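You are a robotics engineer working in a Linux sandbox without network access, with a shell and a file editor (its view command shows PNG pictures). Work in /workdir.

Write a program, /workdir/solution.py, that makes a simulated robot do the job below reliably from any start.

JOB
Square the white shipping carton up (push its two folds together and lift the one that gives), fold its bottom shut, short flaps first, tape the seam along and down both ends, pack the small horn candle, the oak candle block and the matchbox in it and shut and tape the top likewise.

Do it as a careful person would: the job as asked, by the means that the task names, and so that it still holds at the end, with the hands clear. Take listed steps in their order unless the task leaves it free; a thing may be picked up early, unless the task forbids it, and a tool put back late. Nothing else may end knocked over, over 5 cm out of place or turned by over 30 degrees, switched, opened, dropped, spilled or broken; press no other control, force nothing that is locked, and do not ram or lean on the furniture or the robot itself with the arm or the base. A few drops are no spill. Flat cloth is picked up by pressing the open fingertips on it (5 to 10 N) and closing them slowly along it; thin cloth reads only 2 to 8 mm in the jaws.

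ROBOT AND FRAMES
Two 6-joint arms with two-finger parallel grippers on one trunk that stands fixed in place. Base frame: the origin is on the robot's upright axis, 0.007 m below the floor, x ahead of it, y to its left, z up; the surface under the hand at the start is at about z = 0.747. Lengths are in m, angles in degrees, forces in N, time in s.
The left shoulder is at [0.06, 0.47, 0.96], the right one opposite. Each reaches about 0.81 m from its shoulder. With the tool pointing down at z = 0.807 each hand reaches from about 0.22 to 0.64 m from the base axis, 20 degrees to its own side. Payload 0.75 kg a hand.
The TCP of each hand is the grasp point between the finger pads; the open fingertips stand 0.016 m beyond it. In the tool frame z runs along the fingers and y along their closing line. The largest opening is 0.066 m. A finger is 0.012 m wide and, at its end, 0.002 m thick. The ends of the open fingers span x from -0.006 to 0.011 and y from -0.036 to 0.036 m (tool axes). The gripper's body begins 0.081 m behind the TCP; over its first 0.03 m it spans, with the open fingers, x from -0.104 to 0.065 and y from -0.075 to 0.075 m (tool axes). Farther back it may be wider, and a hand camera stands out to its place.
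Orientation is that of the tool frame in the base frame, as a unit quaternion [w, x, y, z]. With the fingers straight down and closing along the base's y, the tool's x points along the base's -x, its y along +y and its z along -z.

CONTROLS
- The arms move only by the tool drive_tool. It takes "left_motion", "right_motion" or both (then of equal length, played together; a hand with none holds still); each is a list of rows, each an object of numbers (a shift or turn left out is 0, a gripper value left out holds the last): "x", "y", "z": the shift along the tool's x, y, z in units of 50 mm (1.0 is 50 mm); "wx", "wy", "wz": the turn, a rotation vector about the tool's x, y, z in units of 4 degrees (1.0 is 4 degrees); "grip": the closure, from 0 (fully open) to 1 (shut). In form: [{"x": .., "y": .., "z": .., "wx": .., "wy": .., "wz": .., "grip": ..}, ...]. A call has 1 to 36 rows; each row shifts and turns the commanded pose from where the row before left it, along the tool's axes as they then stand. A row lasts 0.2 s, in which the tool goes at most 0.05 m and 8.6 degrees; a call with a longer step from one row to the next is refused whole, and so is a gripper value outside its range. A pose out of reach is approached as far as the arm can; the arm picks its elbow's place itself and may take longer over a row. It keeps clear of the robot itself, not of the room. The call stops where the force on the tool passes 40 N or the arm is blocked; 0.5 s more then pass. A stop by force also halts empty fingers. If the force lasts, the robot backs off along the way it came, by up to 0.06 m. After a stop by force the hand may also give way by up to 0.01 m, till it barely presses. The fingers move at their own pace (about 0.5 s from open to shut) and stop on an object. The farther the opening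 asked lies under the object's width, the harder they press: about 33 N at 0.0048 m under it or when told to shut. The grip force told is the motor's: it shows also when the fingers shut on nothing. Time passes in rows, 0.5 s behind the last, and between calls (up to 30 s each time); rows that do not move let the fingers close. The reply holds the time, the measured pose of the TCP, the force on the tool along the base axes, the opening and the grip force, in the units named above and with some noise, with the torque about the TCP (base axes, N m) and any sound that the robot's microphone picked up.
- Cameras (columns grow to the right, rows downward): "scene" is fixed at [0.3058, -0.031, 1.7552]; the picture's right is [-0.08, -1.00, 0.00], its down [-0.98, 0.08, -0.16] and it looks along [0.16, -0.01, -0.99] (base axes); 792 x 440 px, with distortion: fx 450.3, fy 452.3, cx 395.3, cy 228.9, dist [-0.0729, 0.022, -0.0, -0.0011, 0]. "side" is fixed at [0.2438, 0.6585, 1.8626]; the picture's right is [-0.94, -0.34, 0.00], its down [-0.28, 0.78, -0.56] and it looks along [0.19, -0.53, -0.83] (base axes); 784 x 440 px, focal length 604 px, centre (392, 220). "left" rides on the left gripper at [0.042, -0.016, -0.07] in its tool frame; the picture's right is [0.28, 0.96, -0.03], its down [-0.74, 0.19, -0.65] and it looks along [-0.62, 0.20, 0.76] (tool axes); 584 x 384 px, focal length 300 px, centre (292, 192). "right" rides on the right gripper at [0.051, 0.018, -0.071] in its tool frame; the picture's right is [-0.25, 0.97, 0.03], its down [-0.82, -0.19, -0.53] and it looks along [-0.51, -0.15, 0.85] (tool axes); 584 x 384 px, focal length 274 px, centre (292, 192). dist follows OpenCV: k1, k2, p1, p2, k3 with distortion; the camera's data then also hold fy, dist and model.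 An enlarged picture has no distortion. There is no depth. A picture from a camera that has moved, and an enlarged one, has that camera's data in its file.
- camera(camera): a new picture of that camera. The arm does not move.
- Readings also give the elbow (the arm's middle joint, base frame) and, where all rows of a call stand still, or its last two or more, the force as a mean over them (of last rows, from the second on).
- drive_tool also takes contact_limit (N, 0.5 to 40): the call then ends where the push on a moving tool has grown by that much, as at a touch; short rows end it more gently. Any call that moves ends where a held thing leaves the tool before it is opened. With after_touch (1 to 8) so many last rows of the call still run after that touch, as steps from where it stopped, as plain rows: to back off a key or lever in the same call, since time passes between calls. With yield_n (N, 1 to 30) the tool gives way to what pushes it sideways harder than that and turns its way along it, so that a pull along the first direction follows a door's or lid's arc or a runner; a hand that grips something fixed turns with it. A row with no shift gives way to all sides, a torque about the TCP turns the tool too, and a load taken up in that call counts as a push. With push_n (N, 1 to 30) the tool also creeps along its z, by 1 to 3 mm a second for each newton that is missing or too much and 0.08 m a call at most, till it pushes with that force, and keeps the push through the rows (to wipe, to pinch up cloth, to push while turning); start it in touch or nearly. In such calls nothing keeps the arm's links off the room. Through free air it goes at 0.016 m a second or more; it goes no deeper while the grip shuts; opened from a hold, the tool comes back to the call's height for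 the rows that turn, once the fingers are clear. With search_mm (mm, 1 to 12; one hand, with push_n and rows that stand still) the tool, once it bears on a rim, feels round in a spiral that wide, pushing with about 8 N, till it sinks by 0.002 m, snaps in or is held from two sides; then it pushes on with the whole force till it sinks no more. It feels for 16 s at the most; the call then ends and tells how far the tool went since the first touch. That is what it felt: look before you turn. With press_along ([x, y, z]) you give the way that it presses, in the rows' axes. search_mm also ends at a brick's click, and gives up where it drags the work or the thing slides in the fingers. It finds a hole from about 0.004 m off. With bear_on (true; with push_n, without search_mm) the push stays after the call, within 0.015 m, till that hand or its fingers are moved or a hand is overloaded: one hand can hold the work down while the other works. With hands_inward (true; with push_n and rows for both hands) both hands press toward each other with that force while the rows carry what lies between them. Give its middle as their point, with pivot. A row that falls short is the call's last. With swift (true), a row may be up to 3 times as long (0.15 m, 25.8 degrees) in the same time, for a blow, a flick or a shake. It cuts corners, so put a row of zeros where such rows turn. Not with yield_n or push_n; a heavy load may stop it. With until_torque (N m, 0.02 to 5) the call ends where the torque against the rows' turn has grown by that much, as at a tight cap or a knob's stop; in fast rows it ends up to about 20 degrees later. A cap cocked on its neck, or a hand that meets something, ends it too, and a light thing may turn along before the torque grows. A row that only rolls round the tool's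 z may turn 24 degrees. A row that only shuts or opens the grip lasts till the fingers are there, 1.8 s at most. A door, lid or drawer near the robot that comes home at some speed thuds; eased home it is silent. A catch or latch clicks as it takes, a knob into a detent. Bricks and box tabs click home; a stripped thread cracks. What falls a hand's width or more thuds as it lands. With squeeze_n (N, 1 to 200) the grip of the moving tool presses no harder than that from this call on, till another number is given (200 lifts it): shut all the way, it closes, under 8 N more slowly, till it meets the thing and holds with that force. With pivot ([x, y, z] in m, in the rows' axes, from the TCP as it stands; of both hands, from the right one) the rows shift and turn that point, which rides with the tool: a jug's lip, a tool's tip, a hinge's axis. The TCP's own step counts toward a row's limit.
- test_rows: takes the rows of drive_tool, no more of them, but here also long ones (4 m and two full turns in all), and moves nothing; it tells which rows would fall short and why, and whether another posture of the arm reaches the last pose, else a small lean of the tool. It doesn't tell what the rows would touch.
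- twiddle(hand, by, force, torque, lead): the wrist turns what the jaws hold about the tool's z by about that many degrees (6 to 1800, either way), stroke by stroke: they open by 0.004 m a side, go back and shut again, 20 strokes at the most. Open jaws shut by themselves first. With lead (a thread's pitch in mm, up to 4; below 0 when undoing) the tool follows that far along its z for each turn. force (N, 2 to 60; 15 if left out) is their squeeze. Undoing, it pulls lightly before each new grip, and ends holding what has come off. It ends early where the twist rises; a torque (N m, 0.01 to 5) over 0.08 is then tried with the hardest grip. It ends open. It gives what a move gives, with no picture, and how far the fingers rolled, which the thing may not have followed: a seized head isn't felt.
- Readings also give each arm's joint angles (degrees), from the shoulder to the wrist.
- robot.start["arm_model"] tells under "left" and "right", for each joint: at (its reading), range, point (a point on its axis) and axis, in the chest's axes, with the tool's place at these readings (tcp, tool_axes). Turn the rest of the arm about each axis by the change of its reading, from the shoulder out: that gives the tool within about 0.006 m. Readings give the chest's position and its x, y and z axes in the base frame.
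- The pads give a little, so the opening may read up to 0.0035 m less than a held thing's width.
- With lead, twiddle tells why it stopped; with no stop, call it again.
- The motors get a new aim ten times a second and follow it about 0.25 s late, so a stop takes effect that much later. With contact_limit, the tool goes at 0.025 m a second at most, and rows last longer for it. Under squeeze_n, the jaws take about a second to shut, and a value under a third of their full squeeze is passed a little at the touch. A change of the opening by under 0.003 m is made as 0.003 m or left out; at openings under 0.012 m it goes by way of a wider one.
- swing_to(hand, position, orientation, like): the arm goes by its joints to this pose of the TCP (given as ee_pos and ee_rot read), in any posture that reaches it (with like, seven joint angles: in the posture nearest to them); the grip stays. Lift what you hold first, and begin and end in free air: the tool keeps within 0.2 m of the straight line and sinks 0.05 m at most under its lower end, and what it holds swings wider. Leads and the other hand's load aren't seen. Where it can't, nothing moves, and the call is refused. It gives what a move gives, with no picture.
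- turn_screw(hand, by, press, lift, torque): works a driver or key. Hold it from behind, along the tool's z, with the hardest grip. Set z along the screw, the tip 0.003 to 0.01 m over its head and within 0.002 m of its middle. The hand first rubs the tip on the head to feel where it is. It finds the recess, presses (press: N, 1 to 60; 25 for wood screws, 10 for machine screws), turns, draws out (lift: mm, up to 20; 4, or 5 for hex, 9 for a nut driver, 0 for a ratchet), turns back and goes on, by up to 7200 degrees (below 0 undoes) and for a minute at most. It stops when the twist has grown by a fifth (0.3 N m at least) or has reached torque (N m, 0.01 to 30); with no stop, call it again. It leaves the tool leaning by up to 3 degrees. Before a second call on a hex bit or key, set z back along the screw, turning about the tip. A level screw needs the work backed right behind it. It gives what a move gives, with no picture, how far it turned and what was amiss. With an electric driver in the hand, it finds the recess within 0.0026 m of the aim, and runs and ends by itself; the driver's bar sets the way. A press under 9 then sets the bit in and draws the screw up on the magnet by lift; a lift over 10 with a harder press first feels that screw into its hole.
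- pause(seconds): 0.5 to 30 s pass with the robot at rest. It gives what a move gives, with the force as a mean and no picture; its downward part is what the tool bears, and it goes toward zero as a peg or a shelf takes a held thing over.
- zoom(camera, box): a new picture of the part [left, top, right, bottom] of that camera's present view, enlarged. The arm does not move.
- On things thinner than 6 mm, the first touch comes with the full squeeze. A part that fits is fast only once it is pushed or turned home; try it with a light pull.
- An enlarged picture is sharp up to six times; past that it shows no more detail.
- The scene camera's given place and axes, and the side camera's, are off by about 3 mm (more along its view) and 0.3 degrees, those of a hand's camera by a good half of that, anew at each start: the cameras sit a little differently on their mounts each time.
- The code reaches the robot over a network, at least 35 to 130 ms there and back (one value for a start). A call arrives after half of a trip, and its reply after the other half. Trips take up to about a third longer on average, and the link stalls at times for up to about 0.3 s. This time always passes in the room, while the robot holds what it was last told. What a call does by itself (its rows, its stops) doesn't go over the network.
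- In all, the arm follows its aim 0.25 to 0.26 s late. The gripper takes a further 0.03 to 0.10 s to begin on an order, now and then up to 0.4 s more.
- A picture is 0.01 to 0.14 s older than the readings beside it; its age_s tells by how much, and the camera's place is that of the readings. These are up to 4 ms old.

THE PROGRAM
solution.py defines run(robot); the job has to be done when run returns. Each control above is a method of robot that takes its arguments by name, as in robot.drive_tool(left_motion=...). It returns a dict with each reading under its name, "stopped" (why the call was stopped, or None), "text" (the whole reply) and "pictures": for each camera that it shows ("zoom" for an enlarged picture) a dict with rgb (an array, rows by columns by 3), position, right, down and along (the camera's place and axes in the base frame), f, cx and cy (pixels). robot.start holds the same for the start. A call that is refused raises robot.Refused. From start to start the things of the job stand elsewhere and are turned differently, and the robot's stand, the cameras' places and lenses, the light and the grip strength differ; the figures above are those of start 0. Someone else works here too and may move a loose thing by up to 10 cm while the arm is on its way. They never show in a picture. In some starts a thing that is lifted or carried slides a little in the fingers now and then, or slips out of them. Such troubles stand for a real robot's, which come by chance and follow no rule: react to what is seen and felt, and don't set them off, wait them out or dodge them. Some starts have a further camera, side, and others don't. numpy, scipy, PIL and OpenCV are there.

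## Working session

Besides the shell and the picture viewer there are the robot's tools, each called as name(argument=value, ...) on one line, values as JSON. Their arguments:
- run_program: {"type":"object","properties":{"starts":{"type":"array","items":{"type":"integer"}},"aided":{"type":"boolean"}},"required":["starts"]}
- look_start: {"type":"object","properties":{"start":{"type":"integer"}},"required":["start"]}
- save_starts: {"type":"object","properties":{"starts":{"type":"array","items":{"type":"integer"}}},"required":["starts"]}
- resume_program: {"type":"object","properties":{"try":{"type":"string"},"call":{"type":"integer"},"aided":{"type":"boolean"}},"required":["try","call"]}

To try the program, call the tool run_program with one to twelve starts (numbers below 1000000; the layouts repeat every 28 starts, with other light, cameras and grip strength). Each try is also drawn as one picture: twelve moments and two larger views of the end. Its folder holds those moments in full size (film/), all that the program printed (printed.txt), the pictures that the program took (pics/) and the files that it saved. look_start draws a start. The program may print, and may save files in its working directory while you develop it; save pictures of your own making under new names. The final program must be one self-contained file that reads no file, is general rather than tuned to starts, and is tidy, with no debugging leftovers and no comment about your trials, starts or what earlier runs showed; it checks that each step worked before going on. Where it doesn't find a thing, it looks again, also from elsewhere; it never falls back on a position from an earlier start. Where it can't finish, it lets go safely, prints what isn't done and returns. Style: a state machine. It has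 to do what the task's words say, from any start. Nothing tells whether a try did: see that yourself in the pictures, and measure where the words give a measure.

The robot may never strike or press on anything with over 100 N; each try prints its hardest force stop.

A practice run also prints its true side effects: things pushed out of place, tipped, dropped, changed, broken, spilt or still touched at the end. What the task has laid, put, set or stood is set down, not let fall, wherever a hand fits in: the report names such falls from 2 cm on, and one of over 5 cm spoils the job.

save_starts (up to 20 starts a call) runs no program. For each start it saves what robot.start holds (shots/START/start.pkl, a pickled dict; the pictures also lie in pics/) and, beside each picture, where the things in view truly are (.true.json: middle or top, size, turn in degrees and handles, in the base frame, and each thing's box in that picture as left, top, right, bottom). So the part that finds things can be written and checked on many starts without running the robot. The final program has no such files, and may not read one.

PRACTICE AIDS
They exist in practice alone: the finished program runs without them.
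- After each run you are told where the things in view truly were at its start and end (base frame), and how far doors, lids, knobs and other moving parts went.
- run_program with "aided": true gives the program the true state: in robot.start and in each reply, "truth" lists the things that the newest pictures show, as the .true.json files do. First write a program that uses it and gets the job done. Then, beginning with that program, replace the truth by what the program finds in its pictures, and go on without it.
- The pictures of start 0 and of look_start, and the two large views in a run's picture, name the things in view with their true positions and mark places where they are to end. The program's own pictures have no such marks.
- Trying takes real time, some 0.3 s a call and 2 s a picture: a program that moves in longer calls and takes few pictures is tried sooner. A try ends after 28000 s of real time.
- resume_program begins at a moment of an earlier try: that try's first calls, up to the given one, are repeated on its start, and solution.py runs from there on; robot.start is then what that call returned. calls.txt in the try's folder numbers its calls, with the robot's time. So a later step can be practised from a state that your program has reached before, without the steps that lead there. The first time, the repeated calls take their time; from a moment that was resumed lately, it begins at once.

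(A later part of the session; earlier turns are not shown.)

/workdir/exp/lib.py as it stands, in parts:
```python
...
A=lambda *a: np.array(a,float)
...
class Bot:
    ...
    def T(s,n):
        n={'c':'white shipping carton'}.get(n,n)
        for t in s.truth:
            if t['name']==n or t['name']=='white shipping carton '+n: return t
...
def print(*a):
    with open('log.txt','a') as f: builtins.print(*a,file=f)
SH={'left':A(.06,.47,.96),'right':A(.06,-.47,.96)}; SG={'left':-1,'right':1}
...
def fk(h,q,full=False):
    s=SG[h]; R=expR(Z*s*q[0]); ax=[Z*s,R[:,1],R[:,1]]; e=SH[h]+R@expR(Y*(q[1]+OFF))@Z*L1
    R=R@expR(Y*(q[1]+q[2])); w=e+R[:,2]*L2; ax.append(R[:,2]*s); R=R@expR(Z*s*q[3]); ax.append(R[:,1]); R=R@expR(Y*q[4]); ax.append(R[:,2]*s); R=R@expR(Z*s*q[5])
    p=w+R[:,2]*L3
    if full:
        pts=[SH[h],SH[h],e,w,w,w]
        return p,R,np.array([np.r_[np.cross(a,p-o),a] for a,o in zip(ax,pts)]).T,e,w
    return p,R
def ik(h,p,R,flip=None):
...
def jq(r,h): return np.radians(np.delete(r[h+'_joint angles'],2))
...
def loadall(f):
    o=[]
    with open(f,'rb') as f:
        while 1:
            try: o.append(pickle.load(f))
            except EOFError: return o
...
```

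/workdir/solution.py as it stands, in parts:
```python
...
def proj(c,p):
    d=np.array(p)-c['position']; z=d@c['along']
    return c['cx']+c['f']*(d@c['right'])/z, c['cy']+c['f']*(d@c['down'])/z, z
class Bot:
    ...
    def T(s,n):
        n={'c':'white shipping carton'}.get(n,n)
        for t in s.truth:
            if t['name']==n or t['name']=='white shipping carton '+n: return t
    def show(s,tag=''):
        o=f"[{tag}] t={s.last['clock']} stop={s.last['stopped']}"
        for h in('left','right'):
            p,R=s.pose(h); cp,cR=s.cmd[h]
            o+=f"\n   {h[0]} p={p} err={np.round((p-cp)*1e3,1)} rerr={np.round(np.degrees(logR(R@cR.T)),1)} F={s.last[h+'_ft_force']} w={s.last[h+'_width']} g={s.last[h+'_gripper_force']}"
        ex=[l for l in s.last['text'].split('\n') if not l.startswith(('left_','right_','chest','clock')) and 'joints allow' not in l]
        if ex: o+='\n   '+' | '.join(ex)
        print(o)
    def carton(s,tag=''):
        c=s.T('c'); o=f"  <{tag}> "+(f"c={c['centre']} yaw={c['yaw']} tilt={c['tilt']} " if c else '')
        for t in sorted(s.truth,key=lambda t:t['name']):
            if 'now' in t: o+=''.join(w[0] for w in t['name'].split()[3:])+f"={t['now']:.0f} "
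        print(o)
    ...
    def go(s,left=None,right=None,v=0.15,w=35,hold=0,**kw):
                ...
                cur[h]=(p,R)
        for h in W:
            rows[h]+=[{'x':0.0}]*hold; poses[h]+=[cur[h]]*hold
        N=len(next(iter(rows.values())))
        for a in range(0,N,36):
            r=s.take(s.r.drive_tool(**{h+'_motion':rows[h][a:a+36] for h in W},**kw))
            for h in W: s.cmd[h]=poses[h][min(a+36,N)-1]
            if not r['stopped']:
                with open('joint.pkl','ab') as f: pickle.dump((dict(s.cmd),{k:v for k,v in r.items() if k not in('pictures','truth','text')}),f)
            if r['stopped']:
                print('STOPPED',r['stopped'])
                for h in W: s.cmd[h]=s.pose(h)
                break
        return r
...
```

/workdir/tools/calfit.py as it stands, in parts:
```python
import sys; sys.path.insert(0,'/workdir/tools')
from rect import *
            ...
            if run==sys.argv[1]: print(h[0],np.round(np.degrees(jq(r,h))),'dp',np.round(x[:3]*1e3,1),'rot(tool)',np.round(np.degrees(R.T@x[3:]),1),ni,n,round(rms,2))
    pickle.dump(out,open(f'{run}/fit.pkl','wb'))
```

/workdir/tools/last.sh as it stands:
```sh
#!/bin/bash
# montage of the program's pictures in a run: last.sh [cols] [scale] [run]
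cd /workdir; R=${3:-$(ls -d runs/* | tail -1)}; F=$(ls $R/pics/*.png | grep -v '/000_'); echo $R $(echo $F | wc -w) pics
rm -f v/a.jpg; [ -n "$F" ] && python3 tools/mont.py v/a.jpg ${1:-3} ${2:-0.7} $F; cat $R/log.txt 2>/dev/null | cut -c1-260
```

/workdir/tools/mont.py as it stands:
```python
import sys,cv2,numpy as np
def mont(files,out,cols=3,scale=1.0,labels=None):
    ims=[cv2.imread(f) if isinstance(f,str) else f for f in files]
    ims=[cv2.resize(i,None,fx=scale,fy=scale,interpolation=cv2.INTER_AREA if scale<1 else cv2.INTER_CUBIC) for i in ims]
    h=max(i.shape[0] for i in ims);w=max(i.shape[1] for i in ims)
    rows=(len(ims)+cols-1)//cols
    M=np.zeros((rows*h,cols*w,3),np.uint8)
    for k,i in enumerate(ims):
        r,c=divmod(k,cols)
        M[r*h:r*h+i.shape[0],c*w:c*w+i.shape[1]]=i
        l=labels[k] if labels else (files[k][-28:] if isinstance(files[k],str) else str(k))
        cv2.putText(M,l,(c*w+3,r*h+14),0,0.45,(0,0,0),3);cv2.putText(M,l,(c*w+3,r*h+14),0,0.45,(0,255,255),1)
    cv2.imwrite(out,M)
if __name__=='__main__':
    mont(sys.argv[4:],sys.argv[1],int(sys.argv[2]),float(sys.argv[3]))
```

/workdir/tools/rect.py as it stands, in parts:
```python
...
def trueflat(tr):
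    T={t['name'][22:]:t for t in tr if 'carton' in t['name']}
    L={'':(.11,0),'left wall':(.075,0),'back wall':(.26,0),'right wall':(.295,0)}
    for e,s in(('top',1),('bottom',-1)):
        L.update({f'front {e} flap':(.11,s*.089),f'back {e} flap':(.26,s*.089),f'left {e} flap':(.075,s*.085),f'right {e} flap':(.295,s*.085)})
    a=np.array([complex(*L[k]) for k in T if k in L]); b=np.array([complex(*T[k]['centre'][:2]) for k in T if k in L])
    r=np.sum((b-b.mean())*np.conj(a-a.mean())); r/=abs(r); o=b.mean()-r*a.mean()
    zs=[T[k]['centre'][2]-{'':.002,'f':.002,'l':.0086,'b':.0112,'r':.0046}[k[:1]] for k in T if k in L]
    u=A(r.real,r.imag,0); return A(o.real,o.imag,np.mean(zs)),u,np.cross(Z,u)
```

```bash
cd /workdir; cat > tools/calmodel.py <<'E'
import sys; sys.path.insert(0,'/workdir/tools')
from rect import *
def grav(h,q):
    def U(q):
        p,R,J,e,w=fk(h,q,True)
        return 9.81*(.8*(SH[h][2]*.35+e[2]*.65)+.7*(e[2]*.4+w[2]*.6)+.8*(w+R@A(-.01,0,.085))[2])
    return A(*[-(U(q+d*1e-4)-U(q-d*1e-4))/2e-4 for d in np.eye(6)])
def blocks(h,q,cmd):
    p,R,J,e,w=fk(h,q,True); g=grav(h,q); Z3=np.zeros((3,3))
    return dict(off=J,flex=(J*g)[:,1:],back=(J*np.tanh(g/.05))[:,3:],tt=np.r_[R,Z3],tr=np.r_[Z3,R][:,:2],bt=np.r_[np.eye(3),Z3],br=np.r_[np.cross(np.eye(3),p-SH[h]).T,np.eye(3)][:,:2],gain=J*q,sin=np.c_[J*np.sin(q),J*np.cos(q)])
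for run in sys.argv[1:]:
  F=pickle.load(open(f'{run}/fit.pkl','rb'))
  for h in SH:
    D=[f for f in F if f[0]==h and f[5]>.9*f[6] and f[5]>140 and np.abs(f[4][:3]).max()<.02]
    Y_=np.array([f[4] for f in D]); sc=np.r_[[1e3]*3,[57.3*4]*3]
    print(run,h,len(D),'raw rms',np.round(np.sqrt((Y_**2).mean(0))*sc/[1,1,1,4,4,4],2))
    for keys in(['off'],['off','tt'],['off','bt'],['off','tt','bt'],['off','tt','bt','flex'],['off','tt','bt','back'],['off','tt','bt','tr','br'],['off','tt','bt','gain'],['off','tt','bt','flex','back','tr']):
        B=[blocks(h,f[1],f[8]) for f in D]; M=np.array([np.hstack([b[k] for k in keys]) for b in B])
        Am=(M*sc[:,None]).reshape(-1,M.shape[2]); y=(Y_*sc).ravel()
        x=np.linalg.solve(Am.T@Am+np.eye(Am.shape[1])*50,Am.T@y); r=(y-Am@x).reshape(-1,6)
        o='';i=0
        for k in keys:
            n=B[0][k].shape[1]; o+=f" {k}{np.round(x[i:i+n]*(1e3 if k in('tt','bt') else 57.3),1)}"; i+=n
        print('  ',round(np.sqrt((r[:,:3]**2).mean()),2),round(np.sqrt((r[:,3:]**2).mean())/4,2),o.replace('  ',' '))
E
python3 tools/calmodel.py runs/010_start72 runs/010_start44 runs/010_start39
```

```text
runs/010_start72 left 22 raw rms [3.06 2.73 4.57 1.63 1.8  0.83]
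   1.53 0.2  off[-0.7 -0.7 0.2 2.8 -0.1 -1.6]
   0.9 0.2  off[-0.8 -0.5 0.1 2.8 -0.3 -1.7] tt[ 1.8 1.6 -1.1]
   1.3 0.17  off[-0.5 -0.2 -0.5 2.7 -0. -1.5] bt[0.3 3.7 0.1]
   0.71 0.16  off[-0.7 -0.2 -0.4 2.8 -0.1 -1.7] tt[ 1.6 1.6 -1. ] bt[-0.4 2.4 -1.2]
   0.64 0.15  off[-0.7 0.4 -1.5 2.9 -0.1 -1.7] tt[ 1.6 1.5 -1.1] bt[-0.9 2.8 -0.5] flex[-0.1 0.3 -0.1 -0.1 1.2]
   0.71 0.15  off[-0.7 -0.3 -0.4 2.8 -0.1 -1.6] tt[ 1.6 1.6 -1. ] bt[-0.3 2.4 -1.4] back[0. 0. 0.1]
   0.37 0.06  off[-0.9 -0.2 -0.6 2.5 -0.2 -1.9] tt[ 1.8 1.4 -0.5] bt[-3.1 2.2 0.1] tr[-0.  0.2] br[-0.1 0.5]
   0.63 0.14  off[-1.2 -0.4 -0.4 2.9 -0.2 -1.7] tt[1.2 1.5 0.8] bt[-0.7 2.2 -1. ] gain[ 0.4 -0.1 0.1 0.  0.2 0. ]
   0.61 0.1  off[-0.6 0.3 -1.5 2.8 -0.2 -1.6] tt[ 1.6 1.5 -0.6] bt[-0.5 3.2 0.2] flex[-0.1 0.3 -0.  0.4 -0.2] back[ 0. -0.1 0.1] tr[0. 0.2]
runs/010_start72 right 20 raw rms [1.82 2.52 1.28 0.82 0.86 0.56]
   1.59 0.25  off[-0.5 -0.3 0.3 1.1 -0.1 -0.5]
   0.85 0.26  off[-0.6 -0.3 0.3 1.2 -0.1 -0.6] tt[-2. -1.3 0.3]
   1.31 0.19  off[-0.2 -0.8 1.1 1.1 -0.4 -0.2] bt[4.7 0.5 0.7]
   0.73 0.18  off[-0.2 -0.5 0.7 1.2 -0.3 -0.3] tt[-2. -0.9 0.4] bt[ 3.6 -0.8 1.4]
   0.76 0.16  off[-0.2 -0.5 0.6 1.2 -0.3 -0.2] tt[-2.1 -0.9 0.7] bt[ 3.8 -0.7 1.7] flex[-0.  0.1 0.4 0.3 -0.2]
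   0.75 0.17  off[-0.2 -0.5 0.7 1.2 -0.3 -0.2] tt[-2.1 -0.9 0.7] bt[ 3.7 -0.8 1.5] back[0.1 0.1 0. ]
   0.48 0.08  off[-0.4 -0.8 0.6 1. -0.3 -0.4] tt[-1.9 -1.  0.5] bt[ 2.4 -0.1 1.3] tr[-0.1 0. ] br[0.1 0.5]
   0.73 0.17  off[-0.3 -0.5 1.  1.2 -0.2 -0.3] tt[-2. -0.9 0.7] bt[ 3.6 -0.6 1.7] gain[ 0.1 -0.1 -0.1 -0.1 -0.1 0. ]
   0.76 0.14  off[-0.2 -0.6 0.6 1.2 -0.3 -0.2] tt[-2.1 -0.8 0.5] bt[ 3.9 -0.9 1.1] flex[ 0.  0.  0.3 0.2 -0.8] back[-0. 0. 0.] tr[-0.1 -0. ]
runs/010_start44 left 10 raw rms [2.91 2.34 5.   1.47 2.13 0.7 ]
   2.09 0.23  off[-0.7 -0.6 0.2 2.8 -0.3 -1.8]
   1.45 0.23  off[-0.8 -0. -0.4 2.9 -0.3 -1.8] tt[ 3.  1.3 -2.7]
   1.92 0.22  off[-0.6 0.3 -0.8 2.8 -0.2 -1.6] bt[0.1 4.2 3.1]
   1.44 0.22  off[-0.7 0.3 -0.8 2.9 -0.2 -1.8] tt[ 2.6 1.4 -1.9] bt[0.1 2.2 1.1]
   1.43 0.18  off[-0.7 0.3 -1.9 2.8 -0.2 -1.8] tt[ 2.6 1.3 -0.9] bt[-0.7 2.7 1.9] flex[0. 0.2 0.4 0.8 1.2]
   1.38 0.2  off[-0.7 0.4 -1.1 2.8 -0.2 -1.8] tt[ 2.4 1.3 -0.6] bt[-0.9 2.8 1.9] back[0.2 0.2 0.1]
   1.43 0.17  off[-0.7 0. -0.9 2.6 -0.1 -1.7] tt[ 2.5 1.1 -1.6] bt[-0.3 2.4 2.1] tr[ 0.2 -0.1] br[0.3 0.3]
   1.39 0.18  off[-0.2 1.2 0.2 2.9 0.5 -1.8] tt[ 3.6 1.4 -5.3] bt[-0.2 2.  0.2] gain[-0.6 -1. -1. -0.1 -0.8 0.1]
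   1.36 0.18  off[-0.7 0.2 -0.7 2.7 -0.1 -1.7] tt[ 2.5 1.1 -0.8] bt[-0.3 2.8 1.8] flex[ 0. -0.1 -0.5 0.5 -1.5] back[0.3 0.1 0.2] tr[ 0.2 -0.1]
runs/010_start44 right 12 raw rms [2.21 2.65 2.35 0.82 0.86 0.66]
   1.97 0.32  off[-0.5 -0.4 0.3 1. -0.1 -0.3]
   1.2 0.29  off[-0.6 -0.2 0.2 1.1 -0.1 -0.4] tt[-2.7 -1.2 -0.7]
   1.47 0.24  off[-0.1 -1.  1.3 1. -0.5 -0. ] bt[6. 0.9 1.8]
   0.98 0.21  off[-0.1 -0.7 1.  1.1 -0.3 -0.1] tt[-2.1 -0.8 -1.7] bt[ 5.3 0.2 -0.2]
   0.98 0.2  off[-0.1 -0.9 0.9 1.1 -0.3 -0. ] tt[-2.1 -0.7 -1.7] bt[ 5.9 0.5 -0.1] flex[0. 0.1 0.6 0.1 0.3]
   0.98 0.2  off[-0.1 -0.8 1.  1.1 -0.3 -0. ] tt[-2.1 -0.7 -1.6] bt[5.4 0.2 0. ] back[0.1 0. 0.1]
   0.68 0.11  off[-0.5 -1.  0.8 1. -0.2 -0.5] tt[-1.8 -1.2 -1.4] bt[3.2 1.7 0.2] tr[-0.1 -0.1] br[0.1 0.6]
   0.98 0.2  off[-0.2 -0.9 1.3 1.1 -0.2 -0.1] tt[-2.1 -0.8 -1.7] bt[ 6.  0.8 -0.3] gain[ 0.1 0.1 -0.1 -0.1 -0.1 0. ]
   0.97 0.17  off[-0.2 -0.9 0.9 1.2 -0.2 -0.1] tt[-2.2 -0.7 -1.9] bt[ 5.6 0.7 -0.9] flex[0. 0. 0.8 0.1 0.9] back[-0.1 0. -0.1] tr[-0.2 -0.1]
runs/010_start39 left 21 raw rms [2.42 1.29 3.4  0.51 0.87 0.68]
   0.79 0.13  off[ 0.4 -0.3 0.1 -1.2 0.1 0.3]
   0.47 0.11  off[ 0.4 -0. -0.1 -1.2 0.1 0.3] tt[-0.3 -0.3 -2.1]
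   0.74 0.1  off[ 0.5 0.  0. -1.2 -0.1 0.3] bt[-0.  0.7 3.1]
   0.47 0.09  off[ 0.5 -0.1 0.1 -1.3 0.1 0.4] tt[-0.3 -0.3 -2.1] bt[ 1.4 -0.1 0.5]
   0.44 0.09  off[ 0.5 0.1 -0.5 -1.3 0.  0.4] tt[-0.3 -0.4 -1.8] bt[1.2 0.1 0.9] flex[-0.  0.1 0.2 0.2 1. ]
   0.47 0.08  off[ 0.6 -0.1 0.1 -1.3 0.1 0.4] tt[-0.3 -0.4 -1.9] bt[ 1.4 -0.  0.4] back[0.1 0. 0.1]
   0.41 0.08  off[ 0.4 -0.3 -0. -1.4 0.1 0.3] tt[-0.2 -0.4 -2. ] bt[ 0.2 -0.3 0.6] tr[-0. -0.] br[0.2 0.3]
   0.44 0.09  off[ 0.4 -0.1 0.4 -1.2 0.1 0.4] tt[-0.3 -0.4 -1.9] bt[ 1.4 -0.4 0.3] gain[ 0.1 -0.2 -0.1 -0.1 -0.1 0. ]
   0.45 0.08  off[ 0.5 0.1 -0.5 -1.2 0.  0.4] tt[-0.3 -0.4 -1.9] bt[1.2 0.1 0.8] flex[-0.  0.2 0.1 0.3 0.1] back[ 0. -0.  0.1] tr[ 0. -0.]
runs/010_start39 right 19 raw rms [4.21 3.93 2.4  0.76 0.84 1.3 ]
   1.78 0.24  off[ 0.8 -0.3 0.1 -1.3 -0.6 0.1]
   0.76 0.2  off[ 0.7 -0.1 -0. -1.1 -0.6 -0.1] tt[-2.3 -1.8 -1.5]
   1.71 0.23  off[ 0.7 -0.3 0.3 -1.2 -0.7 -0.1] bt[-0.2 1.3 1.5]
   0.69 0.2  off[ 0.6 -0.1 0. -1.1 -0.6 -0.2] tt[-2.2 -2. -1.7] bt[-0.8 1. -0.3]
   0.75 0.14  off[ 0.6 -0.3 0.1 -1.1 -0.5 -0.2] tt[-2.3 -1.9 -1.1] bt[-0.4 1.2 0.3] flex[ 0. -0.  0.8 0.6 -1.2]
   0.74 0.16  off[ 0.6 -0.1 0. -1.1 -0.6 -0.2] tt[-2.4 -2. -1.2] bt[-0.6 1.  0.3] back[ 0.2 0.1 -0. ]
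   0.49 0.08  off[ 0.4 -0.6 -0. -1.3 -0.6 -0.3] tt[-2.1 -2.2 -1.2] bt[-1.6 1.5 0.6] tr[0. 0.] br[-0.2 0.7]
   0.75 0.18  off[ 0.7 -0.1 0.8 -1.1 -0.5 -0.2] tt[-1.8 -2. -2.8] bt[-0.2 1.4 -0.4] gain[-0.2 -0.2 -0.3 0. -0.3 0. ]
   0.74 0.14  off[ 0.6 -0.3 0.1 -1.1 -0.6 -0.2] tt[-2.3 -1.9 -1.1] bt[-0.3 1.1 0.3] flex[ 0. -0.  0.8 0.5 0.3] back[-0.  0. -0.1] tr[0. 0.]
```

```bash
cd /workdir
cat > /tmp/t.py <<'E'
import sys,glob; sys.path.insert(0,'/workdir/tools')
from rect import *
E=[];T=[];Dq=[]
for f in glob.glob('runs/00[789]*/joint.pkl'):
    for cmd,r in loadall(f):
        for h in SH:
            qc=ik(h,*cmd[h]); q=jq(r,h)
            if qc is None or np.abs(qc-q).max()>.15 or np.linalg.norm(cmd[h][0]-r[h+'_ee_pos'])>.07: continue
            J=fk(h,q,True)[2]; E.append(qc-q); T.append(-J.T@np.r_[r[h+'_ft_force'],r[h+'_ft_torque']])
E=np.array(E);T=np.array(T)
for j in range(6):
    k=np.polyfit(T[:,j],E[:,j],1); print(j,'K',round(1/k[0],1),'bias deg',round(np.degrees(k[1]),2),'res',np.degrees(np.std(E[:,j]-np.polyval(k,T[:,j]))).round(2),'Trange',T[:,j].min().round(2),T[:,j].max().round(2))
for run in('010_start72','010_start39'):
  data=pickle.load(open(f'runs/{run}/cal.pkl','rb'))[0]
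  for h in SH:
    D=[d for d in data if d[0]==h]; Q=np.array([jq(d[2],h) for d in D]); C=np.array([ik(h,*d[3],flip=q[4]<0) for d,q in zip(D,Q)])
    e=np.degrees(C-Q)[1:]; s=np.sign(np.diff(Q,axis=0))
    print(run,h,'+',np.round([np.median(e[s[:,j]>0,j]) for j in range(6)],2),'-',np.round([np.median(e[s[:,j]<0,j]) for j in range(6)],2),'sd',np.round([np.std(e[s[:,j]<0,j]) for j in range(6)],2))
E
python3 /tmp/t.py
```

```text
0 K 82.7 bias deg -0.06 res 0.5 Trange -1.48 8.43
1 K 198.6 bias deg -0.2 res 0.46 Trange -3.39 6.96
2 K 335.2 bias deg -0.1 res 0.29 Trange -6.07 3.63
3 K 64.4 bias deg 0.04 res 0.36 Trange -0.82 3.78
4 K 302.6 bias deg -0.09 res 0.35 Trange -3.98 2.26
5 K 44.6 bias deg 0.06 res 0.38 Trange -0.16 0.66
010_start72 left + [ 0.23 -0.54 -0.02  0.03 -0.05  0.37] - [-0.24 -1.87 -1.1  -0.25 -0.15 -0.1 ] sd [0.06 0.19 0.25 0.27 0.22 0.32]
010_start72 right + [ 0.16 -0.48 -0.09  0.11 -0.02  0.32] - [-0.25 -1.36 -0.82 -0.11  0.04 -0.32] sd [0.07 0.26 0.15 0.18 0.17 0.21]
010_start39 left + [ 0.31 -0.65  0.02  0.2  -0.09  0.26] - [-0.35 -1.99 -1.   -0.33 -0.25 -0.16] sd [0.06 0.2  0.29 0.23 0.23 0.49]
010_start39 right + [ 0.19 -0.3  -0.1   0.15  0.05  0.31] - [-0.29 -1.33 -0.9   0.05 -0.14 -0.49] sd [0.07 0.32 0.25 0.35 0.15 0.14]
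```

```bash
cd /workdir; cat > /tmp/t.py <<'E'
import sys,glob; sys.path.insert(0,'/workdir/tools')
from rect import *
def grav(h,q):
    def U(q):
        p,R,J,e,w=fk(h,q,True)
        return 9.81*(.8*(SH[h][2]*.35+e[2]*.65)+.7*(e[2]*.4+w[2]*.6)+.8*(w+R@A(-.01,0,.085))[2])
    return A(*[-(U(q+d*1e-4)-U(q-d*1e-4))/2e-4 for d in np.eye(6)])
for run in('010_start72','010_start44','010_start39'):
  data=pickle.load(open(f'runs/{run}/cal.pkl','rb'))[0]
  for h in SH:
    D=[d for d in data if d[0]==h]; Q=np.array([jq(d[2],h) for d in D]); C=np.array([ik(h,*d[3],flip=q[4]<0) for d,q in zip(D,Q)])
    e=np.degrees(Q-C)[1:]; s=np.sign(np.diff(Q,axis=0)); G=np.array([grav(h,q) for q in Q])[1:]
    o=''
    for j in range(6):
        M=np.c_[G[:,j],s[:,j],np.ones(len(s))*(j in(1,2))]; x=np.linalg.lstsq(M,e[:,j],rcond=1e-3)[0]; o+=f" {np.round(x,2)} {np.std(e[:,j]-M@x):.2f}|"
    print(run[-2:],h[0],o)
print(G[:5])
E
python3 /tmp/t.py
```

```text
72 l  [ 0.   -0.22  0.  ] 0.10| [ 0.14 -0.71  0.13] 0.13| [ 0.31 -0.48 -0.6 ] 0.19| [ 0.99 -0.06  0.  ] 0.17| [ 0.64 -0.08  0.  ] 0.19| [ 0.8  -0.28  0.  ] 0.24|
72 r  [-0.   -0.22  0.  ] 0.08| [ 0.19 -0.59 -0.2 ] 0.06| [ 0.01 -0.37  0.47] 0.13| [ 0.38 -0.06  0.  ] 0.20| [ 0.32 -0.03  0.  ] 0.17| [ 3.65 -0.37  0.  ] 0.32|
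44 l  [ 0.   -0.22  0.  ] 0.10| [ 0.16 -0.69 -0.  ] 0.11| [ 0.27 -0.38 -0.5 ] 0.21| [ 0.59 -0.11  0.  ] 0.22| [0.47 0.01 0.  ] 0.18| [ 5.82 -0.25  0.  ] 0.25|
44 r  [ 0.   -0.25  0.  ] 0.08| [ 0.19 -0.62 -0.21] 0.09| [ 0.04 -0.36  0.35] 0.14| [ 0.61 -0.12  0.  ] 0.21| [ 0.27 -0.07  0.  ] 0.16| [-2.97 -0.34  0.  ] 0.22|
39 l  [ 0.   -0.32  0.  ] 0.07| [ 0.3  -0.84 -1.09] 0.16| [-0.22 -0.45  1.21] 0.23| [ 0.93 -0.09  0.  ] 0.35| [ 0.76 -0.01  0.  ] 0.22| [ 3.56 -0.19  0.  ] 0.34|
39 r  [-0.   -0.24  0.  ] 0.08| [ 0.18 -0.59 -0.15] 0.11| [ 0.13 -0.36  0.08] 0.19| [ 1.17 -0.    0.  ] 0.18| [ 0.34 -0.09  0.  ] 0.13| [-3.47 -0.4   0.  ] 0.26|
[[-0.      6.3684  3.6212 -0.0842  0.0634 -0.0123]
 [-0.      5.8261  3.3944  0.1066  0.0846 -0.0094]
 [-0.      3.0231  3.662  -0.0842  0.2081 -0.0052]
 [-0.      6.1724  3.0549  0.3065 -0.1082  0.0177]
 [-0.      5.0742  3.654   0.0223  0.1554 -0.016 ]]
```

```bash
cd /workdir
cat > src/00_head.py <<'E'
"""Sets a shipping carton up, tapes its bottom, packs it and tapes its top."""
import itertools
from collections import namedtuple

import cv2
import numpy as np
from scipy.ndimage import map_coordinates
from scipy.optimize import least_squares
from scipy.spatial.transform import Rotation

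X, Y, Z = np.eye(3)
ZERO = np.zeros(3)


class Trouble(Exception):
    """A step did not work."""


# ---------------------------------------------------------------- geometry

def vec(*values):
    return np.array(values, float)


def norm(v):
    return float(np.sqrt(np.dot(v, v)))


def unit(v):
    return v / norm(v)


def cos(degrees):
    return np.cos(np.radians(degrees))


def sin(degrees):
    return np.sin(np.radians(degrees))


def cross(a, b):
    return vec(a[1] * b[2] - a[2] * b[1], a[2] * b[0] - a[0] * b[2], a[0] * b[1] - a[1] * b[0])


def heading(degrees):
    return vec(cos(degrees), sin(degrees), 0)


def bearing(v):
    return float(np.degrees(np.arctan2(v[1], v[0])))


def wrap(degrees, period=360):
    return (degrees + period / 2) % period - period / 2


def exp_rot(v):
    return cv2.Rodrigues(np.asarray(v, float))[0]


def log_rot(R):
    return Rotation.from_matrix(R).as_rotvec()


def turn(axis, degrees):
    return exp_rot(unit(axis) * np.radians(degrees))


def angle_between(R1, R2):
    return float(np.degrees(np.arccos(np.clip((np.sum(R1 * R2) - 1) / 2, -1, 1))))


def frame(z, x=None, y=None):
    """Axes with the given z, and x or y as near as can be to the given one."""
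    z = unit(z)
    x = unit(cross(y, z)) if x is None else unit(x - z * (x @ z))
    return np.column_stack([x, cross(z, x), z])

E
cat > src/10_motion.py <<'E'

# ---------------------------------------------------------------- the arms

UPPER_ARM, FOREARM, HAND_LENGTH, ELBOW_CRANK = 0.3059, 0.3, 0.1997, np.radians(11.25)
JOINT_LIMITS = np.radians([[-170, 170], [-100, 67], [22, 174], [-170, 170], [-101, 122], [-171, 171]])
STIFFNESS = vec(82, 230, 280, 55, 120, 35)                     # N m per radian
SAG = np.radians([0, 0.16, 0.145, 0.7, 0.45, 0])               # per N m of the arm's weight
DEAD_BAND = np.radians([0.21, 0.56, 0.35, 0.07, 0.04, 0.22])   # what friction holds back
TIP = vec(0, 0, 0.016)

# A pose of the TCP, with the jaws' opening and the force to press with at the point `at`.
Way = namedtuple('Way', 'p R opening force at', defaults=(None, ZERO, TIP))


def placed(point, R, opening=None, force=ZERO, at=TIP):
    """The way point that brings the point `at` of the tool to `point`."""
    return Way(point - R @ at, R, opening, force, at)


def rot_y(a):
    c, s = np.cos(a), np.sin(a)
    return np.array([[c, 0, s], [0, 1, 0], [-s, 0, c]])


def rot_z(a):
    c, s = np.cos(a), np.sin(a)
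    return np.array([[c, -s, 0], [s, c, 0], [0, 0, 1]])


class Arm:
    """Kinematics of one arm, as its motors read it and as the cameras find it."""

    def __init__(self, name):
        self.name = name
        self.sign = -1 if name == 'left' else 1
        self.shoulder = vec(0.06, -0.47 * self.sign, 0.96)
        self.offsets = np.zeros(6)
        self.shift = np.zeros(3)
        self.lean = turn(Y, 0.5)
        self.dead_band = DEAD_BAND.copy()
        self.bias = np.zeros(6)
        self.direction = np.zeros(6)
        self.load = None
        self.read = self.q = self.command = self.way = None
        self.width = self.squeeze = 0.0
        self.force = ZERO

    def chain(self, q):
        """TCP, tool axes, joint points and joint axes of the ideal arm."""
        s = self.sign
        base = rot_z(s * q[0])
        elbow = self.shoulder + base @ rot_y(q[1] + ELBOW_CRANK)[:, 2] * UPPER_ARM
        fore = base @ rot_y(q[1] + q[2])
        wrist = elbow + fore[:, 2] * FOREARM
        rolled = fore @ rot_z(s * q[3])
        R = rolled @ rot_y(q[4]) @ rot_z(s * q[5])
        points = np.array([self.shoulder, self.shoulder, elbow, wrist, wrist, wrist])
        axes = np.array([Z * s, base[:, 1], base[:, 1], fore[:, 2] * s, rolled[:, 1], R[:, 2] * s])
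        return wrist + R[:, 2] * HAND_LENGTH, R, points, axes

    def true_pose(self, q):
        p, R = self.chain(q + self.offsets)[:2]
        return self.shoulder + self.shift + self.lean @ (p - self.shoulder), self.lean @ R

    def pose(self):
        return self.true_pose(self.read)

    def point(self, at=TIP):
        p, R = self.pose()
        return p + R @ at

    def solve(self, p, R, near=None):
        """Joint readings for a true pose, or None where it is out of reach."""
        s = self.sign
        R = self.lean.T @ R
        w = self.lean.T @ (p - self.shoulder - self.shift) - R[:, 2] * HAND_LENGTH
        d = norm(w)
        if not 0.1 < d < UPPER_ARM + FOREARM:
            return None
        waist = np.arctan2(w[1], w[0])
        lift = (np.arctan2(np.hypot(w[0], w[1]), w[2]) - ELBOW_CRANK
                - np.arccos((UPPER_ARM ** 2 + d * d - FOREARM ** 2) / (2 * UPPER_ARM * d)))
        bend = np.pi + ELBOW_CRANK - np.arccos(
            (UPPER_ARM ** 2 + FOREARM ** 2 - d * d) / (2 * UPPER_ARM * FOREARM))
        M = (rot_z(waist) @ rot_y(lift + bend)).T @ R
        roll, spin = np.arctan2(M[1, 2], M[0, 2]), np.arctan2(M[2, 1], -M[2, 0])
        pitch = np.arccos(np.clip(M[2, 2], -1, 1))
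        both = [vec(s * waist, lift, bend, s * roll, pitch, s * spin),
                vec(s * waist, lift, bend, s * (roll - np.pi * np.sign(roll)), -pitch,
                    s * (spin - np.pi * np.sign(spin)))]
        if near is None:
            q = both[int(abs(roll) > np.radians(125))]
        else:
            q = min(both, key=lambda c: abs(c[3] - near[3]) + abs(c[4] - near[4]))
        q = q - self.offsets
        return q if np.all(q > JOINT_LIMITS[:, 0]) and np.all(q < JOINT_LIMITS[:, 1]) else None

    def give(self, q, force, at):
        """How far the soft joints lag behind their command under weight and force."""
        p, R, points, axes = self.chain(q)

        def torque(point, f):
            return np.sum(axes * np.cross(point - points, f), axis=1)

        elbow, wrist = points[2], points[3]
        weight = (torque(self.shoulder * 0.35 + elbow * 0.65, -7.85 * Z) * vec(1, 1, 0, 0, 0, 0)
                  + torque(elbow * 0.4 + wrist * 0.6, -6.87 * Z) * vec(1, 1, 1, 0, 0, 0)
                  + torque(wrist + R @ vec(-0.01, 0, 0.085), -7.85 * Z))
        outer = torque(p + R @ at, -force)
        if self.load is not None:
            outer += torque(p + R @ self.load[1], -Z * self.load[0])
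        return SAG * weight + outer / STIFFNESS

    def aim(self, q, force, at):
        """The pose to command so that the joints come to rest at q."""
        self.direction = np.clip(self.direction + (q - self.q) / np.radians(0.12), -1, 1)
        self.q = q
        return self.chain(q - self.give(q, force, at) - self.bias + self.dead_band * self.direction)[:2]

    def take(self, reply):
        self.read = np.radians(np.delete(reply[self.name + '_joint angles'], 2))
        w, x, y, z = reply[self.name + '_ee_rot']
        self.read_pose = vec(*reply[self.name + '_ee_pos']), Rotation.from_quat([x, y, z, w]).as_matrix()
        p, R, points, axes = self.chain(self.read)
        jacobian = np.cross(axes, p - points).T
        self.read = self.read + jacobian.T @ np.linalg.solve(
            jacobian @ jacobian.T + 0.01 * np.eye(3), self.read_pose[0] - p)
        self.width = reply[self.name + '_width']
        self.squeeze = reply[self.name + '_gripper_force']
        self.force = vec(*reply[self.name + '_ft_force'])

    def stand(self):
        """Plan on from where the arm really is."""
        self.q = self.read
        self.way = Way(*self.pose())

    def shifted(self, step=ZERO, opening=None, force=ZERO):
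        return Way(self.way.p + step, self.way.R, opening, force, self.way.at)


def blend(a, b, t):
    """The way point at the fraction t from a to b; b's point `at` goes straight."""
    R = a.R @ exp_rot(log_rot(a.R.T @ b.R) * t)
    point = (a.p + a.R @ b.at) * (1 - t) + (b.p + b.R @ b.at) * t
    return placed(point, R, b.opening, a.force * (1 - t) + b.force * t, b.at)


def closure(opening):
    return float(np.clip(1 - opening / 0.066, 0, 1))


class Body:
    """Turns way points into rows and plays them."""

    def __init__(self, robot):
        self.robot = robot
        self.left, self.right = self.arms = Arm('left'), Arm('right')
        self.take(robot.start if 'left_ee_pos' in robot.start else robot.pause(seconds=0.5))
        for arm in self.arms:
            arm.stand()

    def take(self, reply):
        self.reply = reply
        if 'left_ee_pos' in reply:
            for arm in self.arms:
                arm.take(reply)
        return reply

    def anchor(self, arm):
        """Gives the arm a commanded pose that is known exactly."""
        arm.stand()
        p, R = arm.aim(arm.q, ZERO, TIP)
        x, y, z, w = Rotation.from_matrix(R).as_quat()
        self.take(self.robot.swing_to(
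            hand=arm.name, position=p.tolist(), orientation=[float(v) for v in (w, x, y, z)],
            like=np.insert(np.degrees(arm.read), 2, 0).tolist()))
        arm.command = p, R

    def move(self, ways, speed=0.14, spin=30, rest=0, **options):
        """Takes the arms in `ways` through their way points, in step with each other."""
        ways = {arm: w if isinstance(w, list) else [w] for arm, w in ways.items()}
        steps = {arm: [(arm.q, arm.way)] for arm in ways}
        for i in range(max(map(len, ways.values()))):
            legs = {arm: (steps[arm][-1][1], w[min(i, len(w) - 1)]) for arm, w in ways.items()}
            seconds = max(max(norm(b.p - a.p) / speed, norm(b.p - a.p + (b.R - a.R) @ b.at) / speed,
                              angle_between(a.R, b.R) / spin, norm(b.force - a.force) / 20)
                          for a, b in legs.values())
            count = max(1, int(np.ceil(seconds / 0.2 - 0.05)))
            for arm, (a, b) in legs.items():
                for k in range(count):
                    way = blend(a, b, (k + 1) / count)
                    q = arm.solve(way.p, way.R, steps[arm][-1][0])
                    if q is None or np.abs(q - steps[arm][-1][0]).max() > 1.6:
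                        raise Trouble('the %s hand cannot reach %s' % (arm.name, np.round(way.p, 3)))
                    steps[arm].append((q, way))
        return self.play({arm: s[1:] + s[-1:] * rest for arm, s in steps.items()}, **options)

    def sweep(self, paths, opening=None):
        """Takes the arms in `paths` through lists of joint postures."""
        steps = {}
        for arm, path in paths.items():
            steps[arm], last = [], arm.true_pose(arm.q)
            for a, b in zip([arm.q] + path, path):
                count = int(np.degrees(np.abs(b - a).max()) * 2) + 1
                for k in range(1, count + 1):
                    q = a + (b - a) * k / count
                    p, R = arm.true_pose(q)
                    before = steps[arm][-1][0] if steps[arm] else arm.q
                    if (k == count or norm(p - last[0]) > 0.03 or angle_between(R, last[1]) > 6.3
                            or np.abs(q - before).max() > np.radians(9)):
                        steps[arm].append((q, Way(p, R, opening)))
                        last = p, R
        count = max(map(len, steps.values()))
        return self.play({arm: s + s[-1:] * (count - len(s)) for arm, s in steps.items()})

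    def play(self, steps, **options):
        """Plays (posture, way point) steps; False if the robot stopped on the way."""
        rows = {arm: [] for arm in steps}
        for i in range(len(next(iter(steps.values())))):
            aims = {arm: arm.aim(s[i][0], s[i][1].force, s[i][1].at) for arm, s in steps.items()}
            parts = 1 + int(max(max(norm(p - arm.command[0]) / 0.049, angle_between(R, arm.command[1]) / 8.5)
                                for arm, (p, R) in aims.items()))
            for arm, (p, R) in aims.items():
                p0, R0 = arm.command
                spin = log_rot(R0.T @ R) / parts
                arm.command, arm.way = (p, R), steps[arm][i][1]
                for k in range(parts):
                    shift = (R0 @ exp_rot(spin * k)).T @ (p - p0) / parts
                    values = np.r_[shift / 0.05, np.degrees(spin) / 4].tolist()
                    row = dict(zip(('x', 'y', 'z', 'wx', 'wy', 'wz'), values))
                    if arm.way.opening is not None:
                        row['grip'] = closure(arm.way.opening)
                    rows[arm].append(row)
        total = len(next(iter(rows.values())))
        for first in range(0, total, 36):
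            motions = {arm.name + '_motion': r[first:first + 36] for arm, r in rows.items()}
            if self.take(self.robot.drive_tool(**motions, **options))['stopped']:
                self.stopped = self.reply['stopped']
                for arm in self.arms:
                    self.anchor(arm)
                return False
        return True

    def settle(self, *arms, within=0.0015):
        """Takes out what the free arms still lie off their way points."""
        for _ in range(2):
            off = [arm for arm in arms if norm(arm.point(arm.way.at) - arm.way.p - arm.way.R @ arm.way.at) > within]
            if not off:
                return
            for arm in off:
                error = np.clip(arm.read - arm.q, -0.02, 0.02)
                arm.bias = np.clip(arm.bias + 0.8 * error, -0.02, 0.02)
            self.move({arm: arm.way for arm in off})

    def jaws(self, arm, opening, **options):
        return self.move({arm: arm.way._replace(opening=opening)}, rest=1, **options)

E
cat > exp/dev.py <<'E'

import pickle, json, builtins, glob, copy, time
np.set_printoptions(precision=4, suppress=True, linewidth=220)
def print(*a):
    with open('log.txt','a') as f: builtins.print(*a,file=f)
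CAL={16:dict(left=([-.9,-.2,-.6,2.5,-.2,-1.9],[-3.1,2.2,.1],[-.1,.5]),right=([-.4,-.8,.6,1,-.3,-.4],[2.4,-.1,1.3],[.1,.5])),
     11:dict(left=([.4,-.3,0,-1.4,.1,.3],[.2,-.3,.6],[.2,.3]),right=([.4,-.6,0,-1.3,-.6,-.3],[-1.6,1.5,.6],[-.2,.7]))}
def loadall(f):
    o=[]
    with open(f,'rb') as f:
        while 1:
            try: o.append(pickle.load(f))
            except EOFError: return o
class Dev(Body):
    def __init__(s,robot,layout=None,resume=None):
        s.things={}; s.cams={}; s.clock=0; s.mem={}
        Body.__init__(s,robot)
        if resume:
            L=[e for f in glob.glob(f'/workdir/runs/{resume}*/state.pkl') for e in loadall(f) if e[0]<=s.clock+.05]
            for a,d in zip(s.arms,L[-1][1]): a.__dict__.update(d); a.way=Way(*a.way); a.take(s.reply)
            s.mem=L[-1][2]; s.things=L[-1][3]; s.pic('scene'); s.save()
        else:
            for a in s.arms:
                if layout is not None:
                    o,t,r=CAL[layout][a.name]; a.offsets=np.radians(o); a.shift=vec(*t)/1e3; a.lean=exp_rot(np.radians([*r,0]))
                s.anchor(a)
    def take(s,r):
        for t in r.get('truth') or []: s.things[t['name'].replace('white shipping carton','').strip() or 'c']=dict(t,at=r.get('clock',s.clock))
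        s.clock=r.get('clock',s.clock)
        if r.get('stopped'): print('STOPPED',s.clock,r['stopped'])
        ex=[l for l in r['text'].split('\n') if not l.startswith(('left_','right_','chest','clock','stop','taken')) and 'joints allow' not in l and 'cx and cy' not in l]
        if ex: print('  !',s.clock,' | '.join(ex))
        return Body.take(s,r)
    def save(s):
        with open('state.pkl','ab') as f: pickle.dump((s.clock,[dict(a.__dict__,way=tuple(a.way)) for a in s.arms],s.mem,s.things),f)
    def play(s,steps,**o):
        r=Body.play(s,steps,**o); s.save(); return r
    def show(s,tag=''):
        o=f"[{tag}] t={s.clock}"
        for a in s.arms:
            p,R=a.pose()
            o+=f" {a.name[0].upper()} e={np.round((p-a.way.p)*1e3).astype(int)} r={angle_between(R,a.way.R):.1f} F={np.round(a.force).astype(int)} w={a.width*1e3:.0f}"
        c=s.things.get('c'); o+=f" | c={c['centre']} {c['yaw']:.0f} {c['tilt']} "
        for n,t in sorted(s.things.items()):
            if 'now' in t and n not in('back wall',) and not(n=='right wall' and s.things.get('left wall',t)['at']>=t['at'] and 'left wall' in s.things) and abs(t['now'])>.9: o+=''.join(w[0] for w in n.split())+f"={t['now']:.0f}"+('?' if t['at']<s.clock else '')+' '
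        print(o)
    def pic(s,cam):
        c=s.take(s.robot.camera(camera=cam))['pictures'][cam]; s.cams[cam]=c; return c
    def zoom(s,cam,p,half=0.25):
        if cam not in s.cams or cam in('left','right'): s.cams[cam]=s.robot.start['pictures'][cam] if cam in s.robot.start.get('pictures',{}) and cam in('scene','side') else s.pic(cam)
        c=s.cams[cam]; d=p-c['position']; z=d@c['along']; u=c['cx']+c['f']*(d@c['right'])/z; v=c['cy']+c['f']*(d@c['down'])/z
        H,Wd=c['rgb'].shape[:2]; w=min(half*c['f']/z,Wd/2); h=min(w*H/Wd,H/2)
        u=np.clip(u,w,Wd-w); v=np.clip(v,h,H-h)
        return s.take(s.robot.zoom(camera=cam,box=[int(u-w),int(v-h),int(u+w),int(v+h)]))['pictures']['zoom']
    def wait(s,t): s.take(s.robot.pause(seconds=t))
    def to(s,ways,opening=None):
        P={}
        for a,w in ways.items():
            P[a]=[a.solve(x.p,x.R) for x in (w if isinstance(w,list) else [w])]
            if any(q is None for q in P[a]): raise Trouble(f'to {a.name} {w}')
        return s.sweep(P,opening)
    def cframe(s):
        """hinge A mid point (table level), u, a ; carton lying on its front wall"""
        c=s.things['c']; u=heading(c['yaw']); return vec(*c['centre'])-Z*.002-u*.11,u,cross(Z,u)
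E
cat > tools/x.sh <<'E'
#!/bin/bash
cd /workdir; cat src/00_head.py src/10_motion.py exp/dev.py "$@" > solution.py; python3 -m py_compile solution.py
E
chmod +x tools/x.sh
cat > exp/f1.py <<'E'
def run(robot):
    b=Dev(robot,16); L,Rr=b.arms; b.show('start')
    O,u,a=b.cframe(); print(b.things.keys())
    D=frame(-Z,y=Y); shots=[]
    def snap(h):
        c=b.pic(h.name); shots.append((c,h.read_pose,h.pose(),L.pose(),Rr.pose()))
    # gun from above
    b.to({Rr:Way(vec(.44,-.42,.99),D),L:Way(vec(.33,.06,1.0),D)},None); b.show('a'); snap(Rr)
    b.pic('scene'); print(b.things.get('red tape gun'))
    g=b.things['red tape gun']; G=vec(*g['centre'])
    b.move({Rr:Way(vec(.585,-.39,.87),D)}); b.show('b'); snap(Rr)
    b.move({Rr:Way(vec(.44,-.42,1.02),D)})
    # left hand from the side
    Rc=frame(turn(X,-14)@Y,x=-Z)
    b.to({Rr:Way(vec(.33,-.2,1.1),Rc)}); b.show('c'); snap(Rr); shots.append((b.zoom('right',vec(.33,.06,1.07),.17),)+shots[-1][1:])
    b.move({L:Way(vec(.33,.06,1.0),turn(Z,-90)@D,.02)}); b.show('d'); snap(Rr); shots.append((b.zoom('right',vec(.33,.06,1.07),.17),)+shots[-1][1:])
    b.settle(L,Rr); b.show('settled')
    pickle.dump((shots,g),open('shots.pkl','wb'))
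E
tools/x.sh exp/f1.py
```

```text
(no output)
```

run_program(starts=[72], aided=true)

```text
start 72: the program ran to its end; ended at 18 s after 16 calls; force stops 0; side effects: none; picture: runs/011_start72/film.png
truly, at the start (base frame, m): white shipping carton middle [0.413, -0.042, 0.749], turned -86.0 degrees; small horn candle middle [0.347, 0.204, 0.761], turned 101.0 degrees; white shipping carton inside top [0.369, -0.044, 0.826], turned -86.0 degrees; oak candle block middle [0.468, 0.191, 0.767], turned 91.0 degrees; matchbox middle [0.601, 0.223, 0.758], turned -92.0 degrees; white shipping carton left bottom flap middle [0.326, -0.012, 0.756], turned to 0.0 degrees (shut 90.0, open 0.0); white shipping carton front bottom flap middle [0.325, -0.047, 0.749], turned to 0.0 degrees (shut 90.0, open 0.0); folded blue t-shirt middle [0.407, 0.388, 0.779], turned -87.0 degrees; white shipping carton back bottom flap middle [0.334, -0.197, 0.759], turned to 0.0 degrees (shut 90.0, open 0.0); white shipping carton left wall middle [0.411, -0.007, 0.756], turned to 2.0 degrees (shut 90.0, open 0.0); folded blue t-shirt middle [0.417, 0.392, 0.758], turned -90.0 degrees; white shipping carton back wall middle [0.423, -0.191, 0.759], turned to 178.0 degrees (shut 90.0, open 0.0); white shipping carton left top flap middle [0.496, -0.001, 0.756], turned to 0.0 degrees (shut 90.0, open 0.0); white shipping carton front top flap middle [0.502, -0.036, 0.749], turned to 0.0 degrees (shut 90.0, open 0.0); white shipping carton back top flap middle [0.512, -0.185, 0.759], turned to 0.0 degrees (shut 90.0, open 0.0)
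truly, at the end (base frame, m): white shipping carton middle [0.413, -0.042, 0.749], turned -86.0 degrees; small horn candle middle [0.347, 0.204, 0.761], turned 101.0 degrees; white shipping carton inside top [0.369, -0.044, 0.826], turned -86.0 degrees; oak candle block middle [0.468, 0.191, 0.767], turned 91.0 degrees; matchbox middle [0.601, 0.223, 0.758], turned -92.0 degrees; white shipping carton left bottom flap middle [0.326, -0.012, 0.756], turned to 0.0 degrees (shut 90.0, open 0.0); white shipping carton left wall middle [0.411, -0.007, 0.756], turned to 2.0 degrees (shut 90.0, open 0.0); white shipping carton front bottom flap middle [0.325, -0.047, 0.749], turned to 0.0 degrees (shut 90.0, open 0.0); white shipping carton left top flap middle [0.496, -0.001, 0.756], turned to 0.0 degrees (shut 90.0, open 0.0); white shipping carton front top flap middle [0.502, -0.036, 0.749], turned to 0.0 degrees (shut 90.0, open 0.0); white shipping carton back bottom flap middle [0.334, -0.197, 0.759], turned to 0.0 degrees (shut 90.0, open 0.0); white shipping carton back wall middle [0.423, -0.191, 0.759], turned to 178.0 degrees (shut 90.0, open 0.0); white shipping carton back top flap middle [0.512, -0.185, 0.759], turned to 0.0 degrees (shut 90.0, open 0.0); folded blue t-shirt middle [0.407, 0.388, 0.779], turned -87.0 degrees; red tape gun middle [0.469, -0.413, 0.777], turned 24.0 degrees; folded blue t-shirt middle [0.417, 0.392, 0.758], turned -90.0 degrees
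truly, parts that move: white shipping carton left bottom flap turns from 90 (shut) to 0 (open) degrees: 0 at the start, 0 to 0 on the way, 0 at the end; white shipping carton front bottom flap turns from 90 (shut) to 0 (open) degrees: 0 at the start, 0 to 0 on the way, 0 at the end; white shipping carton back bottom flap turns from 90 (shut) to 0 (open) degrees: 0 at the start, 0 to 0 on the way, 0 at the end; white shipping carton left wall turns from 90 (shut) to 0 (open) degrees: 2 at the start, 2 to 2 on the way, 2 at the end; white shipping carton back wall turns from 90 (shut) to 0 (open) degrees: 178 at the start, 178 to 178 on the way, 178 at the end; white shipping carton left top flap turns from 90 (shut) to 0 (open) degrees: 0 at the start, 0 to 0 on the way, 0 at the end; white shipping carton front top flap turns from 90 (shut) to 0 (open) degrees: 0 at the start, 0 to 0 on the way, 0 at the end; white shipping carton back top flap turns from 90 (shut) to 0 (open) degrees: 0 at the start, 0 to 0 on the way, 0 at the end
```

```bash
cd /workdir; tools/last.sh 4 0.6
```

```text
runs/011_start72 9 pics
[start] t=1.5 L e=[0 0 0] r=0.1 F=[ 4 -3  1] w=66 R e=[0 0 0] r=0.1 F=[-2  0  0] w=66 | c=[0.413, -0.042, 0.749] -86 0 lw=2 
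dict_keys(['c', 'small horn candle', 'inside', 'oak candle block', 'matchbox', 'left bottom flap', 'front bottom flap', 'folded blue t-shirt', 'back bottom flap', 'left wall', 'back wall', 'left top flap', 'front top flap', 'back top flap'])
[a] t=4.7 L e=[-1  1 -2] r=0.2 F=[-6 13 -4] w=66 R e=[ 0 -2 -1] r=0.2 F=[9 2 2] w=66 | c=[0.413, -0.042, 0.749] -86 0 lw=2 
{'name': 'red tape gun', 'centre': [0.469, -0.413, 0.777], 'size': [0.307, 0.125, 0.058], 'yaw': 24.0, 'tilt': 0, 'foot_top_z': [0.748, 0.806], 'handles': [[0.39, -0.467, 0.777]], 'at': 4.7}
[b] t=6.8 L e=[-1  1 -2] r=0.2 F=[-7 13 -4] w=66 R e=[0 0 3] r=0.1 F=[-14  -3   0] w=66 | c=[0.413, -0.042, 0.749] -86 0 lw=2 
[c] t=13.6 L e=[-1  1 -2] r=0.2 F=[-6 12 -4] w=66 R e=[ 0 -1  0] r=0.3 F=[8 1 0] w=66 | c=[0.413, -0.042, 0.749] -86 0 lw=2 
[d] t=17.3 L e=[0 0 0] r=0.3 F=[-4  6 -2] w=20 R e=[ 0 -1  0] r=0.2 F=[8 1 1] w=66 | c=[0.413, -0.042, 0.749] -86 0 lw=2 
[settled] t=17.3 L e=[0 0 0] r=0.3 F=[-4  6 -2] w=20 R e=[ 0 -1  0] r=0.2 F=[8 1 1] w=66 | c=[0.413, -0.042, 0.749] -86 0 lw=2 
```

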